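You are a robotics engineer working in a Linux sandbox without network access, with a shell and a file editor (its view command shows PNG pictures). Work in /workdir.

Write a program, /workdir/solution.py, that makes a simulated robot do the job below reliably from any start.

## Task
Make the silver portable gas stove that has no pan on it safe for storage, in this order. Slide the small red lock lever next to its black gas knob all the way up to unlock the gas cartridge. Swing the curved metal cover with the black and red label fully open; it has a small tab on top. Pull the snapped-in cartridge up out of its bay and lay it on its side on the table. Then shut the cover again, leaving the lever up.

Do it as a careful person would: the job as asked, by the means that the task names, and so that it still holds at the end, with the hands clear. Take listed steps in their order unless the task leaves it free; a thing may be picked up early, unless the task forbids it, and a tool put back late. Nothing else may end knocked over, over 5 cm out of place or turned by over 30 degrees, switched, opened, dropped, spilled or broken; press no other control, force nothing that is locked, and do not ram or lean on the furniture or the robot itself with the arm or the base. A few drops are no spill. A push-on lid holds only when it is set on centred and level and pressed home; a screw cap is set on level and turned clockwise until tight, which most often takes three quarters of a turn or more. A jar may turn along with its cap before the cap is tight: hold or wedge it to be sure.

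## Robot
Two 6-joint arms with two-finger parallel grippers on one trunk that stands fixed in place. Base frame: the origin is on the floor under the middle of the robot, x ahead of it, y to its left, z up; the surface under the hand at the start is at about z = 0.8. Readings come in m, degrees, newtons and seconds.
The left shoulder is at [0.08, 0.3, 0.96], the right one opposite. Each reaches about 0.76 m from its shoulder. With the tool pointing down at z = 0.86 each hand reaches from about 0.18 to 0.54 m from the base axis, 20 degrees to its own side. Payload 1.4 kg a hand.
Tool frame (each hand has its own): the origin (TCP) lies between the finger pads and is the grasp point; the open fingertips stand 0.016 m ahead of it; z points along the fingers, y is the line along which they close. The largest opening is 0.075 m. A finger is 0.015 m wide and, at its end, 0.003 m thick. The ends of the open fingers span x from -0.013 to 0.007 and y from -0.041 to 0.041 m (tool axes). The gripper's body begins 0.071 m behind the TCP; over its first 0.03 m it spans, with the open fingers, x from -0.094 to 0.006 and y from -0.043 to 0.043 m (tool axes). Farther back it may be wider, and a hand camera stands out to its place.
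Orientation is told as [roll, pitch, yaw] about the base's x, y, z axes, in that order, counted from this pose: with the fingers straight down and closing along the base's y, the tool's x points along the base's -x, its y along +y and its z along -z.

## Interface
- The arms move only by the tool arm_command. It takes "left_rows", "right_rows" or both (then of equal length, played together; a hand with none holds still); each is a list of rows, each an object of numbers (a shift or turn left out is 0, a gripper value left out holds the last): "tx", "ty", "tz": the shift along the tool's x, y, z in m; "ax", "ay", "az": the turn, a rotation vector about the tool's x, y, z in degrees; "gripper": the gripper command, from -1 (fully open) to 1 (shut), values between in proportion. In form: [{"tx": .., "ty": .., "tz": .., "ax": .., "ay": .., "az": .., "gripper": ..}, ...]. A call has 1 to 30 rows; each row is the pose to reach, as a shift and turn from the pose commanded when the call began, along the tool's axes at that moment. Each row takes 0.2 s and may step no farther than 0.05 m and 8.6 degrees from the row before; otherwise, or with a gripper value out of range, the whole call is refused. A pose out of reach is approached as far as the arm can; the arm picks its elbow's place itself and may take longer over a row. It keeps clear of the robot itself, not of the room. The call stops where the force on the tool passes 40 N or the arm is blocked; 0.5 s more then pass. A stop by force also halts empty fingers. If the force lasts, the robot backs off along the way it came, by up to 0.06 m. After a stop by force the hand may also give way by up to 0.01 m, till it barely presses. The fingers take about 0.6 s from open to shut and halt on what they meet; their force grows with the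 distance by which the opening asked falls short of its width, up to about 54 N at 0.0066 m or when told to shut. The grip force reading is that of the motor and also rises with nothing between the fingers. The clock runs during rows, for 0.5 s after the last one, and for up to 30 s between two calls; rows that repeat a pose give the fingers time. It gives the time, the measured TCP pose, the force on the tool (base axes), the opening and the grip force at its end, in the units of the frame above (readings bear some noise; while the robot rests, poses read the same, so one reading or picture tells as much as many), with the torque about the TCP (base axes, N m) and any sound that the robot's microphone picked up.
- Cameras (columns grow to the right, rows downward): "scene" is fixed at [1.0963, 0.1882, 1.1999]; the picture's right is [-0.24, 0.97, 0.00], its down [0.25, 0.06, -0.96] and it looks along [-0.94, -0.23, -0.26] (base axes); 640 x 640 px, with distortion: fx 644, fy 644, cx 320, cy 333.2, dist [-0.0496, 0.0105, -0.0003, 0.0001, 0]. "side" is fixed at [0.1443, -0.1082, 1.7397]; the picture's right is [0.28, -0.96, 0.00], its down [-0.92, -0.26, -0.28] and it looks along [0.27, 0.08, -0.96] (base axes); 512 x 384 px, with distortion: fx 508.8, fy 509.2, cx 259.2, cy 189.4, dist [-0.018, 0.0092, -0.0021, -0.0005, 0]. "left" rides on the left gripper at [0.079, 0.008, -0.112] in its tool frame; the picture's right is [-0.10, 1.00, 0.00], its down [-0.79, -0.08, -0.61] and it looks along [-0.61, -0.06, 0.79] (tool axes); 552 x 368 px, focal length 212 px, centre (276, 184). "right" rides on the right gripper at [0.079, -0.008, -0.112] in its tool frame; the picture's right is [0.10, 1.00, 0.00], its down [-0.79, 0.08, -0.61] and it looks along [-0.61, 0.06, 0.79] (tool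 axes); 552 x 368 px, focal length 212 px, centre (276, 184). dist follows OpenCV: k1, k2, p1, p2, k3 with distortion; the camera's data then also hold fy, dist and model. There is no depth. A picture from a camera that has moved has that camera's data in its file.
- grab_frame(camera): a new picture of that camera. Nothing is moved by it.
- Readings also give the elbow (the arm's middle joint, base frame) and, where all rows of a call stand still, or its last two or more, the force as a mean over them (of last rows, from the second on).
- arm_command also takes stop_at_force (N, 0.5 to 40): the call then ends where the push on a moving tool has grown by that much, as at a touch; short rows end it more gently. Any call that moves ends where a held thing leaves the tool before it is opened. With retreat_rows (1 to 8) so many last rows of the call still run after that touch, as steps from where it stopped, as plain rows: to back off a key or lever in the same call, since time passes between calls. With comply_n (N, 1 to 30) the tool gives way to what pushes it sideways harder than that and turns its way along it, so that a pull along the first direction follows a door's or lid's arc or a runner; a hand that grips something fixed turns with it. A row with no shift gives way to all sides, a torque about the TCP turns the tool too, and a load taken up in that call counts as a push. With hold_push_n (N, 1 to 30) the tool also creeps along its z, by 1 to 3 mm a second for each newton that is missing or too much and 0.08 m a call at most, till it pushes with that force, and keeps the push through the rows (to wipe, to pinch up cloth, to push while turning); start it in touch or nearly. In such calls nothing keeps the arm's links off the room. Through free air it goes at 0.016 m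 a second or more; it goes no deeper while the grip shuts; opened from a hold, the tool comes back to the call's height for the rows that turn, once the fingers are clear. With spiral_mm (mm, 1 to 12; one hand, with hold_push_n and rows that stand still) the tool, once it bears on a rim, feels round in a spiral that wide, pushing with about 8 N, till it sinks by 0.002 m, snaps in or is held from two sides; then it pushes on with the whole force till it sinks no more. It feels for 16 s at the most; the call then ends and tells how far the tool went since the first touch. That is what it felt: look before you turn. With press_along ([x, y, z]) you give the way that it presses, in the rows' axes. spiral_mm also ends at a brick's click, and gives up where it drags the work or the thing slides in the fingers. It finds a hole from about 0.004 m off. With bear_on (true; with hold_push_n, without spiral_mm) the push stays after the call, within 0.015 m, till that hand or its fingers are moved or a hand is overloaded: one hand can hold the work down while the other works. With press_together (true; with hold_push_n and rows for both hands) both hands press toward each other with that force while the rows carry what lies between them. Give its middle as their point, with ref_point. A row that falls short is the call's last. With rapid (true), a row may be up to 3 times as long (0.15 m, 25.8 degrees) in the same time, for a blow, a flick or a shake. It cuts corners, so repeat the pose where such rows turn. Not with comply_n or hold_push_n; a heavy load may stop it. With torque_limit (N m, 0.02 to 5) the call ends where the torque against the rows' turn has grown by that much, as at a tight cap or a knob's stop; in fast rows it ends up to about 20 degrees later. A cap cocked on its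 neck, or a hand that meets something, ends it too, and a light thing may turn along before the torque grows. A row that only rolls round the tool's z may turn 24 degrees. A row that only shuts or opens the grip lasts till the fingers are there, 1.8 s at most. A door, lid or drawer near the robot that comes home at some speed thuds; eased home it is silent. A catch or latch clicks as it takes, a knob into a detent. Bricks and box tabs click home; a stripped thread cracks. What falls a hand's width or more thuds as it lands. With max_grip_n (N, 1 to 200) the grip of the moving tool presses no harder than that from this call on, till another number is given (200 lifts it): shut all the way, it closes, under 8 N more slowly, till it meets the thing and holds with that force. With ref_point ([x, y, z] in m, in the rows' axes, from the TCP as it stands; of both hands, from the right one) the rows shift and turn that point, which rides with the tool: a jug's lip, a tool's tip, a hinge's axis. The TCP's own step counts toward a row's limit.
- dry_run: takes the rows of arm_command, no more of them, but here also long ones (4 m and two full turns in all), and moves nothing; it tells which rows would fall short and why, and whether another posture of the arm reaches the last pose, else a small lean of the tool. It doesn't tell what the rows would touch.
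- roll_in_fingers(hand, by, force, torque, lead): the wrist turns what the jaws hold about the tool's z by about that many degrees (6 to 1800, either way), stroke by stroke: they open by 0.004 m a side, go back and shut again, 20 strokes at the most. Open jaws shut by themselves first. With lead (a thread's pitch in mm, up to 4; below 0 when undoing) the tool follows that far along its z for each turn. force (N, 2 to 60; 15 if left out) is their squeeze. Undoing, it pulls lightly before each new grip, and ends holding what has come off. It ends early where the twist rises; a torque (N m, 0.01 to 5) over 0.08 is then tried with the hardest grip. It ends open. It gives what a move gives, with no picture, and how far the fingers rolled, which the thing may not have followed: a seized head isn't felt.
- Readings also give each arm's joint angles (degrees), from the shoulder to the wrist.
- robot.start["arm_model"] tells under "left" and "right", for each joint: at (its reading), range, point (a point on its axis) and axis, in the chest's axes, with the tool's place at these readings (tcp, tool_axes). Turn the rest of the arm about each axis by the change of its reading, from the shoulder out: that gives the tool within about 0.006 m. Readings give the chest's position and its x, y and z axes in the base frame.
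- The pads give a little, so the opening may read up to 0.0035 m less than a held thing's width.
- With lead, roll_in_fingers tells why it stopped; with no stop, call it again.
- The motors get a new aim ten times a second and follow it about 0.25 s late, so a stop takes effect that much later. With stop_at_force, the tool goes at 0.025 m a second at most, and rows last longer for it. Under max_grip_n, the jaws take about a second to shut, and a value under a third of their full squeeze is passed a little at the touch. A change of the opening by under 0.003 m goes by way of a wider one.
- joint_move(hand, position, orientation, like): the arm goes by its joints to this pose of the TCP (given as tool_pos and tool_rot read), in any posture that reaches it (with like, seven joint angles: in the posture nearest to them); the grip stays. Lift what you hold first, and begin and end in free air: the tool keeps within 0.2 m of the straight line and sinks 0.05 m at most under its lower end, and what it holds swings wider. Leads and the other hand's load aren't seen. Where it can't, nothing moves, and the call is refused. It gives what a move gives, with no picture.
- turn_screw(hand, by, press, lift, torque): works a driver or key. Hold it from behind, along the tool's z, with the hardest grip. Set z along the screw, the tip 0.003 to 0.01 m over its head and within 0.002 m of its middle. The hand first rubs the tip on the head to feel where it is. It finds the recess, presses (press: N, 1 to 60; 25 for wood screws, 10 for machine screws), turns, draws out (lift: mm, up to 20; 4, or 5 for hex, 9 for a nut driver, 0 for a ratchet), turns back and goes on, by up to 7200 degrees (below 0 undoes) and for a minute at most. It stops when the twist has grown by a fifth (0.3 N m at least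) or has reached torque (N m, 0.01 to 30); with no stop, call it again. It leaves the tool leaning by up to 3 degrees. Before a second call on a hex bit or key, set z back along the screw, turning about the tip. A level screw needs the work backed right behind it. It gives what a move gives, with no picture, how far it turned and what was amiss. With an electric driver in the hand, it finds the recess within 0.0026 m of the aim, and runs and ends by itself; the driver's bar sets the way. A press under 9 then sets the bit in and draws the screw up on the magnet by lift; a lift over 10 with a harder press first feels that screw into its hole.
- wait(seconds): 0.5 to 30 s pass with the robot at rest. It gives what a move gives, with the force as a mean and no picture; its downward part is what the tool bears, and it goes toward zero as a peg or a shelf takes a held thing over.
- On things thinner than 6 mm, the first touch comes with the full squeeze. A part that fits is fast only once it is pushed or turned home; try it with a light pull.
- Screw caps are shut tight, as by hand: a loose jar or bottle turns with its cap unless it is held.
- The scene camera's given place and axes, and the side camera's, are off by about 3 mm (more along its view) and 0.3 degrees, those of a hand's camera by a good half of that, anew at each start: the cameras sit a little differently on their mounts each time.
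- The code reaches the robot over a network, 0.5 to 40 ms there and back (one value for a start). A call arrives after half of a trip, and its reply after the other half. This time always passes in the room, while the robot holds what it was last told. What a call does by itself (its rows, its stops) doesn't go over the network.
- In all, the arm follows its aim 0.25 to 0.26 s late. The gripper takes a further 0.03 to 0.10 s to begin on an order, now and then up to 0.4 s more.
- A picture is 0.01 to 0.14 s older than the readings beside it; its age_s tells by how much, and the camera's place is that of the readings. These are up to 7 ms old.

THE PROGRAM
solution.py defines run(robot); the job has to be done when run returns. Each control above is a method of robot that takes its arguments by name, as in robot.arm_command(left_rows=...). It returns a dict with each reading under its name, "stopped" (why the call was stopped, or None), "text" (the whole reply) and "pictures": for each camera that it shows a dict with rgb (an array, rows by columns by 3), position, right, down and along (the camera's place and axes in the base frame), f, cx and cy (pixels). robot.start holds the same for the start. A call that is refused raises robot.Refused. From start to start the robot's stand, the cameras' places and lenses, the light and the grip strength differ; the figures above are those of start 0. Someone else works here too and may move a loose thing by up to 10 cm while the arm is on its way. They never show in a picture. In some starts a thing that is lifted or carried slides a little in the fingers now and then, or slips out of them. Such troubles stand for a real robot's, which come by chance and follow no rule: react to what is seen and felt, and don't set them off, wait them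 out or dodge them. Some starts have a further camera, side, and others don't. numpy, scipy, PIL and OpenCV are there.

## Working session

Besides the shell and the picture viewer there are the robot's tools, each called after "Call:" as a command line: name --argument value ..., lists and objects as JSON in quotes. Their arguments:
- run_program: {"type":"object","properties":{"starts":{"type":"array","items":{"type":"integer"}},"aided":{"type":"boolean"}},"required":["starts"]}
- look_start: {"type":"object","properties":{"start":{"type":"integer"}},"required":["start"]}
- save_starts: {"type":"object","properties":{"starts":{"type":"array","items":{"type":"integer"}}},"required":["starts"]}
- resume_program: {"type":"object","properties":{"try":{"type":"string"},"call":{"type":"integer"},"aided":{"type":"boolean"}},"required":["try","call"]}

Start 0 reads:
time: 0.0
left_tool_pos: [0.3987, 0.2986, 0.8849]
left_tool_rot: [-0.5, -0.4, -0.4]
left_ft_force: [0.0, -0.4, -0.4]
left_wrist_torque: [0.01, 0.0, -0.02]
left_grip_width: 0.0752
left_finger_force: 0.0
left_joint angles: [0.1, 26.7, 0.0, 93.2, 59.7, 89.5, -0.3]
left_elbow: [0.2006, 0.2979, 1.1933]
right_tool_pos: [0.3974, -0.2998, 0.8846]
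right_tool_rot: [-0.4, -0.1, 0.5]
right_ft_force: [-0.5, 0.2, 0.7]
right_wrist_torque: [-0.03, -0.01, 0.03]
right_grip_width: 0.0748
right_finger_force: 0.2
right_joint angles: [0.3, 26.8, 0.0, 93.3, 59.9, 90.4, -0.2]
right_elbow: [0.1994, -0.2994, 1.1932]
chest position: [-0.0, 0.0001, 0.9599]
chest axes: [[1.0, 0.0, 0.0], [0.0, 1.0, 0.0], [0.0, 0.0, 1.0]]
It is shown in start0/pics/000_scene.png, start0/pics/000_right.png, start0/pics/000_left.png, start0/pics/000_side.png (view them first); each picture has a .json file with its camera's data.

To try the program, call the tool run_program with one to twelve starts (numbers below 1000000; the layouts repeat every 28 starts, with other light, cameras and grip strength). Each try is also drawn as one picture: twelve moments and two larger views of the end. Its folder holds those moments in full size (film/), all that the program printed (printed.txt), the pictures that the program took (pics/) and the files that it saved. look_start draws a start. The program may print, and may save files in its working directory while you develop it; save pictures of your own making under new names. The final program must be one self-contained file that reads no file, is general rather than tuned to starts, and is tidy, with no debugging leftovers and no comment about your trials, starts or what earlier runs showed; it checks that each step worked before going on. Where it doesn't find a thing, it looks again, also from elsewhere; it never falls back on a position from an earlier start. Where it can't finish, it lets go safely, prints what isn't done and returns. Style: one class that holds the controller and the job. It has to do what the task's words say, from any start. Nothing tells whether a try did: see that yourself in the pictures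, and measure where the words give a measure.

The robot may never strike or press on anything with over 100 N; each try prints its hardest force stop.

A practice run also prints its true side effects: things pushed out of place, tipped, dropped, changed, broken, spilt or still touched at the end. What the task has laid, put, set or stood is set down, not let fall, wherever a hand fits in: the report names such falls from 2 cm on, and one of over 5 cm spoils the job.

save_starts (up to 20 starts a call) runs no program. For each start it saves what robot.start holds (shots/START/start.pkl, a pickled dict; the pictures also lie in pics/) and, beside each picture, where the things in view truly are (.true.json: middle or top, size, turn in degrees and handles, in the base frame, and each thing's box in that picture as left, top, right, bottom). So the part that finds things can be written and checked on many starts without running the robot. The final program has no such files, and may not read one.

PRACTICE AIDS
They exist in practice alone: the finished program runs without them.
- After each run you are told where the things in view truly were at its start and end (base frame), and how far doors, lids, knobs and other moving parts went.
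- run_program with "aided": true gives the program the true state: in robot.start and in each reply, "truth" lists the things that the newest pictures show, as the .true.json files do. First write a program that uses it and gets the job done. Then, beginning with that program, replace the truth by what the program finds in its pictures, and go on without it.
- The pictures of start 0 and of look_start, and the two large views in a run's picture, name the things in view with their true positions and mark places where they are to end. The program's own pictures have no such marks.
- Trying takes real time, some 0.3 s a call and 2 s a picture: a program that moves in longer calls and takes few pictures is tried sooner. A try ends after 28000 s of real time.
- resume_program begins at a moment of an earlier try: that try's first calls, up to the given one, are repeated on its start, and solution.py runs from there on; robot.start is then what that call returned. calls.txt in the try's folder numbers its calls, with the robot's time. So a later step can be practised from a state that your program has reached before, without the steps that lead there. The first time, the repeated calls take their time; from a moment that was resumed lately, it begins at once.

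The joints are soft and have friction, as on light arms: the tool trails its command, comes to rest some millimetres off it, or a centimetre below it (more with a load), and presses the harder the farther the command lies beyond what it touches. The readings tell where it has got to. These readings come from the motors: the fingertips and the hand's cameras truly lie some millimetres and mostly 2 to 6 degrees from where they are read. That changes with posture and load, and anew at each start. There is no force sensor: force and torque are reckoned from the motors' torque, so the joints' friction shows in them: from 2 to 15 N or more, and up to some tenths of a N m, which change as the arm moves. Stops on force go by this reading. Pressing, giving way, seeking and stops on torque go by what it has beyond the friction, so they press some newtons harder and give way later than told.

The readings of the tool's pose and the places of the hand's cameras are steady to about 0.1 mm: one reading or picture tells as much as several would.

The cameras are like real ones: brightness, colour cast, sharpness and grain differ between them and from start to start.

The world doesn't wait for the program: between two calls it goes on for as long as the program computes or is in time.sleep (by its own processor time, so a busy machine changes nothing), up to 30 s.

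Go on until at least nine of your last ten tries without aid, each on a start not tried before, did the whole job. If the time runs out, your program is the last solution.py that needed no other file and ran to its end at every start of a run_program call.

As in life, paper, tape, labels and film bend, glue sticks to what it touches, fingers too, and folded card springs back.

```bash
cd /workdir; ls -laR . | head -50; cat start0/pics/*.json; nproc; free -g; python3 -V
```

```text
.:
total 16
drwxr-xr-x  4 agent agent 4096 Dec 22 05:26 .
drwxr-xr-x 22 root  root  4096 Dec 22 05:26 ..
drwxr-xr-x  2 agent agent 4096 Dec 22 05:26 pics
drwxr-xr-x  3 agent agent 4096 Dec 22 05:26 start0

./pics:
total 8
drwxr-xr-x 2 agent agent 4096 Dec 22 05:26 .
drwxr-xr-x 4 agent agent 4096 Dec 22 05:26 ..

./start0:
total 12
drwxr-xr-x 3 agent agent 4096 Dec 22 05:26 .
drwxr-xr-x 4 agent agent 4096 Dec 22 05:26 ..
drwxr-xr-x 2 agent agent 4096 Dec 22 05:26 pics

./start0/pics:
total 1288
drwxr-xr-x 2 agent agent   4096 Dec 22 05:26 .
drwxr-xr-x 3 agent agent   4096 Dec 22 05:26 ..
-rw-r--r-- 1 agent agent    197 Jan  1  1970 000_left.json
-rw-r--r-- 1 agent agent 260124 Jan  1  1970 000_left.png
-rw-r--r-- 1 agent agent    199 Jan  1  1970 000_right.json
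-rw-r--r-- 1 agent agent 265972 Jan  1  1970 000_right.png
-rw-r--r-- 1 agent agent    275 Jan  1  1970 000_scene.json
-rw-r--r-- 1 agent agent 486377 Jan  1  1970 000_scene.png
-rw-r--r-- 1 agent agent    277 Jan  1  1970 000_side.json
-rw-r--r-- 1 agent agent 276844 Jan  1  1970 000_side.png
{"position": [0.3195, 0.3071, 0.9964], "right": [0.1044, 0.9945, -0.0085], "down": [0.7833, -0.077, 0.6169], "along": [0.6129, -0.071, -0.787], "f": 212.5, "cx": 276.0, "cy": 184.0, "age_s": 0.022}{"position": [0.3185, -0.3072, 0.9969], "right": [-0.1062, 0.9943, -0.0077], "down": [0.7867, 0.0887, 0.611], "along": [0.6083, 0.0589, -0.7916], "f": 212.5, "cx": 276.0, "cy": 184.0, "age_s": 0.031}{"position": [1.0963, 0.1882, 1.1999], "right": [-0.2351, 0.972, 0.0], "down": [0.2549, 0.0617, -0.965], "along": [-0.9379, -0.2269, -0.2623], "f": 644.0, "cx": 320.0, "cy": 333.2, "fy": 644.0, "dist": [-0.0496, 0.0105, -0.0003, 0.0001, 0], "model": "radial", "age_s": 0.045}{"position": [0.1443, -0.1082, 1.7397], "right": [0.2751, -0.9614, 0.0], "down": [-0.9242, -0.2645, -0.2757], "along": [0.265, 0.0758, -0.9613], "f": 508.8, "cx": 259.2, "cy": 189.4, "fy": 509.2, "dist": [-0.018, 0.0092, -0.0021, -0.0005, 0], "model": "radial", "age_s": 0.042}2
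               total        used        free      shared  buff/cache   available
Mem:               3           0           3           0           0           3
Swap:              0           0           0
Python 3.13.15
```

View /workdir/start0/pics/000_scene.png

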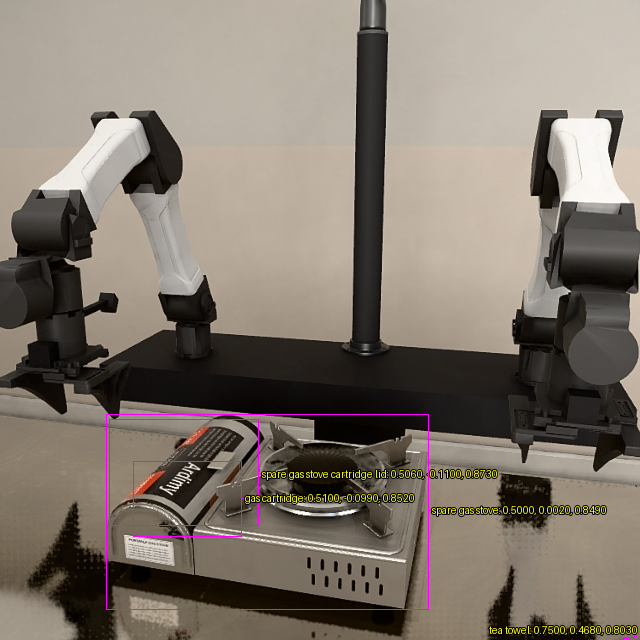

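View /workdir/start0/pics/000_right.png

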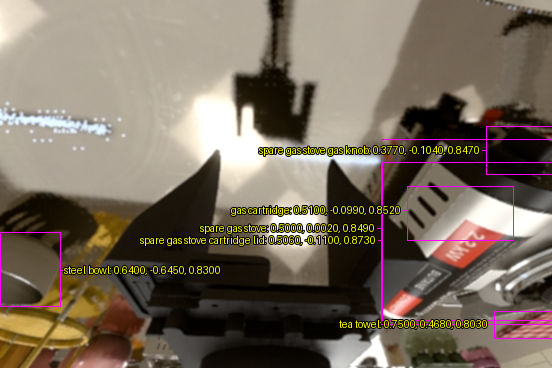

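View /workdir/start0/pics/000_left.png

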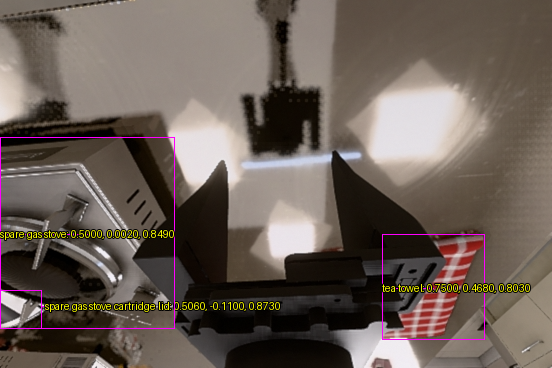

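View /workdir/start0/pics/000_side.png

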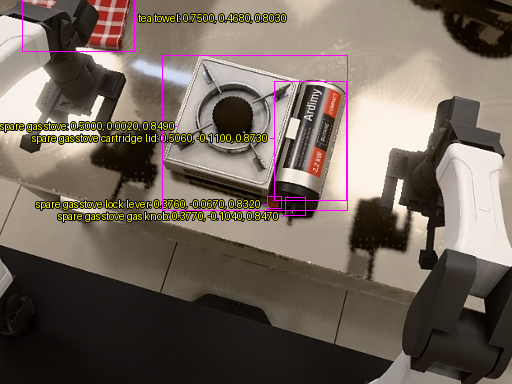

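Call:
save_starts --starts '[0,1,2,3,4,5,6,7,8,9,10,11,12,13,14,15,16,17,18,19]'

```text
shots/0: start.pkl, pics/000_scene.true.json, pics/000_right.true.json, pics/000_left.true.json, pics/000_side.true.json
shots/1: start.pkl, pics/000_scene.true.json, pics/000_right.true.json, pics/000_left.true.json, pics/000_side.true.json
shots/2: start.pkl, pics/000_scene.true.json, pics/000_right.true.json, pics/000_left.true.json, pics/000_side.true.json
shots/3: start.pkl, pics/000_scene.true.json, pics/000_right.true.json, pics/000_left.true.json, pics/000_side.true.json
shots/4: start.pkl, pics/000_scene.true.json, pics/000_right.true.json, pics/000_left.true.json, pics/000_side.true.json
shots/5: start.pkl, pics/000_scene.true.json, pics/000_right.true.json, pics/000_left.true.json, pics/000_side.true.json
shots/6: start.pkl, pics/000_scene.true.json, pics/000_right.true.json, pics/000_left.true.json, pics/000_side.true.json
shots/7: start.pkl, pics/000_scene.true.json, pics/000_right.true.json, pics/000_left.true.json, pics/000_side.true.json
shots/8: start.pkl, pics/000_scene.true.json, pics/000_right.true.json, pics/000_left.true.json, pics/000_side.true.json
shots/9: start.pkl, pics/000_scene.true.json, pics/000_right.true.json, pics/000_left.true.json, pics/000_side.true.json
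shots/10: start.pkl, pics/000_scene.true.json, pics/000_right.true.json, pics/000_left.true.json, pics/000_side.true.json
shots/11: start.pkl, pics/000_scene.true.json, pics/000_right.true.json, pics/000_left.true.json, pics/000_side.true.json
shots/12: start.pkl, pics/000_scene.true.json, pics/000_right.true.json, pics/000_left.true.json, pics/000_side.true.json
shots/13: start.pkl, pics/000_scene.true.json, pics/000_right.true.json, pics/000_left.true.json, pics/000_side.true.json
shots/14: start.pkl, pics/000_scene.true.json, pics/000_right.true.json, pics/000_left.true.json, pics/000_side.true.json
shots/15: start.pkl, pics/000_scene.true.json, pics/000_right.true.json, pics/000_left.true.json, pics/000_side.true.json
shots/16: start.pkl, pics/000_scene.true.json, pics/000_right.true.json, pics/000_left.true.json, pics/000_side.true.json
shots/17: start.pkl, pics/000_scene.true.json, pics/000_right.true.json, pics/000_left.true.json, pics/000_side.true.json
shots/18: start.pkl, pics/000_scene.true.json, pics/000_right.true.json, pics/000_left.true.json, pics/000_side.true.json
shots/19: start.pkl, pics/000_scene.true.json, pics/000_right.true.json, pics/000_left.true.json, pics/000_side.true.json
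```

Call:
save_starts --starts '[20,21,22,23,24,25,26,27,28,29,30,31,32,33,34,35,36,37,38,39]'

```text
shots/20: start.pkl, pics/000_scene.true.json, pics/000_right.true.json, pics/000_left.true.json, pics/000_side.true.json
shots/21: start.pkl, pics/000_scene.true.json, pics/000_right.true.json, pics/000_left.true.json, pics/000_side.true.json
shots/22: start.pkl, pics/000_scene.true.json, pics/000_right.true.json, pics/000_left.true.json, pics/000_side.true.json
shots/23: start.pkl, pics/000_scene.true.json, pics/000_right.true.json, pics/000_left.true.json, pics/000_side.true.json
shots/24: start.pkl, pics/000_scene.true.json, pics/000_right.true.json, pics/000_left.true.json, pics/000_side.true.json
shots/25: start.pkl, pics/000_scene.true.json, pics/000_right.true.json, pics/000_left.true.json, pics/000_side.true.json
shots/26: start.pkl, pics/000_scene.true.json, pics/000_right.true.json, pics/000_left.true.json, pics/000_side.true.json
shots/27: start.pkl, pics/000_scene.true.json, pics/000_right.true.json, pics/000_left.true.json, pics/000_side.true.json
shots/28: start.pkl, pics/000_scene.true.json, pics/000_right.true.json, pics/000_left.true.json, pics/000_side.true.json
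shots/29: start.pkl, pics/000_scene.true.json, pics/000_right.true.json, pics/000_left.true.json, pics/000_side.true.json
shots/30: start.pkl, pics/000_scene.true.json, pics/000_right.true.json, pics/000_left.true.json, pics/000_side.true.json
shots/31: start.pkl, pics/000_scene.true.json, pics/000_right.true.json, pics/000_left.true.json, pics/000_side.true.json
shots/32: start.pkl, pics/000_scene.true.json, pics/000_right.true.json, pics/000_left.true.json, pics/000_side.true.json
shots/33: start.pkl, pics/000_scene.true.json, pics/000_right.true.json, pics/000_left.true.json, pics/000_side.true.json
shots/34: start.pkl, pics/000_scene.true.json, pics/000_right.true.json, pics/000_left.true.json, pics/000_side.true.json
shots/35: start.pkl, pics/000_scene.true.json, pics/000_right.true.json, pics/000_left.true.json, pics/000_side.true.json
shots/36: start.pkl, pics/000_scene.true.json, pics/000_right.true.json, pics/000_left.true.json, pics/000_side.true.json
shots/37: start.pkl, pics/000_scene.true.json, pics/000_right.true.json, pics/000_left.true.json, pics/000_side.true.json
shots/38: start.pkl, pics/000_scene.true.json, pics/000_right.true.json, pics/000_left.true.json, pics/000_side.true.json
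shots/39: start.pkl, pics/000_scene.true.json, pics/000_right.true.json, pics/000_left.true.json, pics/000_side.true.json
```

```bash
cd /workdir; ls shots/0 shots/0/pics; cat shots/0/pics/000_side.true.json; echo; python3 -c "
import pickle,numpy as np
d=pickle.load(open('shots/0/start.pkl','rb'))
def sh(x,i=0):
    for k,v in x.items():
        if isinstance(v,dict): print(' '*i,k); sh(v,i+2)
        elif isinstance(v,np.ndarray): print(' '*i,k,v.shape,v.dtype)
        else: print(' '*i,k,repr(v))
sh(d)
"; pip list 2>/dev/null
```

```text
shots/0:
pics
start.pkl

shots/0/pics:
000_left.json
000_left.png
000_left.true.json
000_right.json
000_right.png
000_right.true.json
000_scene.json
000_scene.png
000_scene.true.json
000_side.json
000_side.png
000_side.true.json
{"time_s": 0.0, "things": [{"name": "spare gas stove lock lever", "centre": [0.376, -0.067, 0.832], "handles": [[0.375, -0.067, 0.832]], "moves": "slides", "axis": [0.0, 0.0, -1.0], "now": 0.026, "shut_open": [0.0, 0.026], "box": [267, 196, 281, 208]}, {"name": "spare gas stove cartridge lid", "centre": [0.506, -0.11, 0.873], "handles": [[0.505, -0.06, 0.885]], "moves": "turns", "axis": [1.0, 0.0, 0.0], "pivot": [0.5, -0.148, 0.828], "now": -0.0, "shut_open": [0.0, 105.0], "box": [274, 81, 346, 200]}, {"name": "spare gas stove", "centre": [0.5, 0.002, 0.849], "size": [0.296, 0.227, 0.098], "yaw": -90.0, "tilt": 0, "foot_top_z": [0.8, 0.898], "box": [162, 55, 347, 210]}, {"name": "spare gas stove gas knob", "centre": [0.377, -0.104, 0.847], "handles": [[0.37, -0.104, 0.847]], "moves": "turns", "axis": [1.0, 0.0, 0.0], "pivot": [0.387, -0.104, 0.847], "now": -0.0, "shut_open": [0.0, -150.0], "box": [285, 197, 305, 215]}, {"name": "gas cartridge", "centre": [0.51, -0.099, 0.852], "size": [0.066, 0.184, 0.066],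 "yaw": -90.0, "tilt": 0, "foot_top_z": [0.819, 0.885]}, {"name": "tea towel", "centre": [0.75, 0.468, 0.803], "corners": [[0.567, 0.555, 0.801], [0.608, 0.331, 0.802], [0.934, 0.385, 0.801], [0.889, 0.612, 0.801]], "top_z": 0.816, "own_corners": [[0.934, 0.385, 0.801], [0.932, 0.389, 0.803], [0.926, 0.387, 0.804], [0.921, 0.386, 0.806]], "lies_open": 0.27, "box": [22, -9, 134, 51]}, {"name": "steel bowl", "centre": [0.64, -0.645, 0.83], "size": [0.122, 0.119, 0.061], "yaw": 90.0, "tilt": 0, "foot_top_z": [0.8, 0.861]}]}
 stopped None
 text 'time: 0.0\nleft_tool_pos: [0.3987, 0.2986, 0.8849]\nleft_tool_rot: [-0.5, -0.4, -0.4]\nleft_ft_force: [0.0, -0.4, -0.4]\nleft_wrist_torque: [0.01, 0.0, -0.02]\nleft_grip_width: 0.0752\nleft_finger_force: 0.0\nleft_joint angles: [0.1, 26.7, 0.0, 93.2, 59.7, 89.5, -0.3]\nleft_elbow: [0.2006, 0.2979, 1.1933]\nright_tool_pos: [0.3974, -0.2998, 0.8846]\nright_tool_rot: [-0.4, -0.1, 0.5]\nright_ft_force: [-0.5, 0.2, 0.7]\nright_wrist_torque: [-0.03, -0.01, 0.03]\nright_grip_width: 0.0748\nright_finger_force: 0.2\nright_joint angles: [0.3, 26.8, 0.0, 93.3, 59.9, 90.4, -0.2]\nright_elbow: [0.1994, -0.2994, 1.1932]\nchest position: [-0.0, 0.0001, 0.9599]\nchest axes: [[1.0, 0.0, 0.0], [0.0, 1.0, 0.0], [0.0, 0.0, 1.0]]'
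 time 0.0
 left_tool_pos [0.3987, 0.2986, 0.8849]
 left_tool_rot [-0.5, -0.4, -0.4]
 left_ft_force [0.0, -0.4, -0.4]
 left_wrist_torque [0.01, 0.0, -0.02]
 left_grip_width 0.0752
 left_finger_force 0.0
 left_joint angles [0.1, 26.7, 0.0, 93.2, 59.7, 89.5, -0.3]
 left_elbow [0.2006, 0.2979, 1.1933]
 right_tool_pos [0.3974, -0.2998, 0.8846]
 right_tool_rot [-0.4, -0.1, 0.5]
 right_ft_force [-0.5, 0.2, 0.7]
 right_wrist_torque [-0.03, -0.01, 0.03]
 right_grip_width 0.0748
 right_finger_force 0.2
 right_joint angles [0.3, 26.8, 0.0, 93.3, 59.9, 90.4, -0.2]
 right_elbow [0.1994, -0.2994, 1.1932]
 chest position [-0.0, 0.0001, 0.9599]
 chest axes [[1.0, 0.0, 0.0], [0.0, 1.0, 0.0], [0.0, 0.0, 1.0]]
 pictures
   scene
     position (3,) float64
     right (3,) float64
     down (3,) float64
     along (3,) float64
     f 644.0
     cx 320.0
     cy 333.2
     fy 644.0
     dist (5,) float64
     model 'radial'
     age_s 0.045
     rgb (640, 640, 3) uint8
   right
     position (3,) float64
     right (3,) float64
     down (3,) float64
     along (3,) float64
     f 212.5
     cx 276.0
     cy 184.0
     age_s 0.031
     rgb (368, 552, 3) uint8
   left
     position (3,) float64
     right (3,) float64
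     down (3,) float64
     along (3,) float64
     f 212.5
     cx 276.0
     cy 184.0
     age_s 0.022
     rgb (368, 552, 3) uint8
   side
     position (3,) float64
     right (3,) float64
     down (3,) float64
     along (3,) float64
     f 508.8
     cx 259.2
     cy 189.4
     fy 509.2
     dist (5,) float64
     model 'radial'
     age_s 0.042
     rgb (384, 512, 3) uint8
 arm_model
   left
     at [0.06, 26.73, 0.0, 93.18, 59.68, 89.54, -0.33]
     range [[-148.0, 173.0], [-88.0, 118.0], [0.0, 0.0], [2.0, 175.0], [-88.0, 88.0], [2.0, 178.0], [-118.0, 118.0]]
     point [[0.06, 0.3, -0.0409], [0.08, 0.3, 0.0], [0.08, 0.3, 0.0], [0.1988, 0.2998, 0.2358], [0.441, 0.2996, 0.1656], [0.481, 0.2996, 0.0919], [0.4418, 0.2993, 0.0563]]
     axis [[0.0, 0.0, -1.0], [0.0011, 1.0, 0.0], [0.0, 0.0, 0.0], [0.0011, 1.0, 0.0], [0.0011, 1.0, 0.0], [1.0, -0.0011, 0.007], [-0.007, 0.008, 0.9999]]
     slides [False, False, False, False, False, False, False]
     tcp [0.3987, 0.2986, -0.075]
     tool_axes [[-1.0, 0.0069, -0.007], [0.0069, 0.9999, -0.008], [0.007, -0.008, -0.9999]]
   right
     at [0.28, 26.79, 0.0, 93.26, 59.89, 90.41, -0.22]
     range [[-148.0, 173.0], [-88.0, 118.0], [0.0, 0.0], [2.0, 175.0], [-88.0, 88.0], [2.0, 178.0], [-118.0, 118.0]]
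     point [[0.06, -0.3, -0.0409], [0.08, -0.2999, 0.0], [0.08, -0.2999, 0.0], [0.199, -0.2993, 0.2357], [0.4411, -0.2981, 0.1649], [0.4807, -0.298, 0.091], [0.4412, -0.2984, 0.0556]]
     axis [[0.0, 0.0, 1.0], [-0.0048, 1.0, 0.0], [0.0, 0.0, 0.0], [-0.0048, 1.0, 0.0], [-0.0048, 1.0, 0.0], [-1.0, -0.0048, -0.001], [0.0011, -0.0071, -1.0]]
     slides [False, False, False, False, False, False, False]
     tcp [0.3974, -0.2997, -0.0754]
     tool_axes [[-1.0, -0.0087, -0.001], [-0.0087, 0.9999, -0.0071], [0.0011, -0.0071, -1.0]]
```

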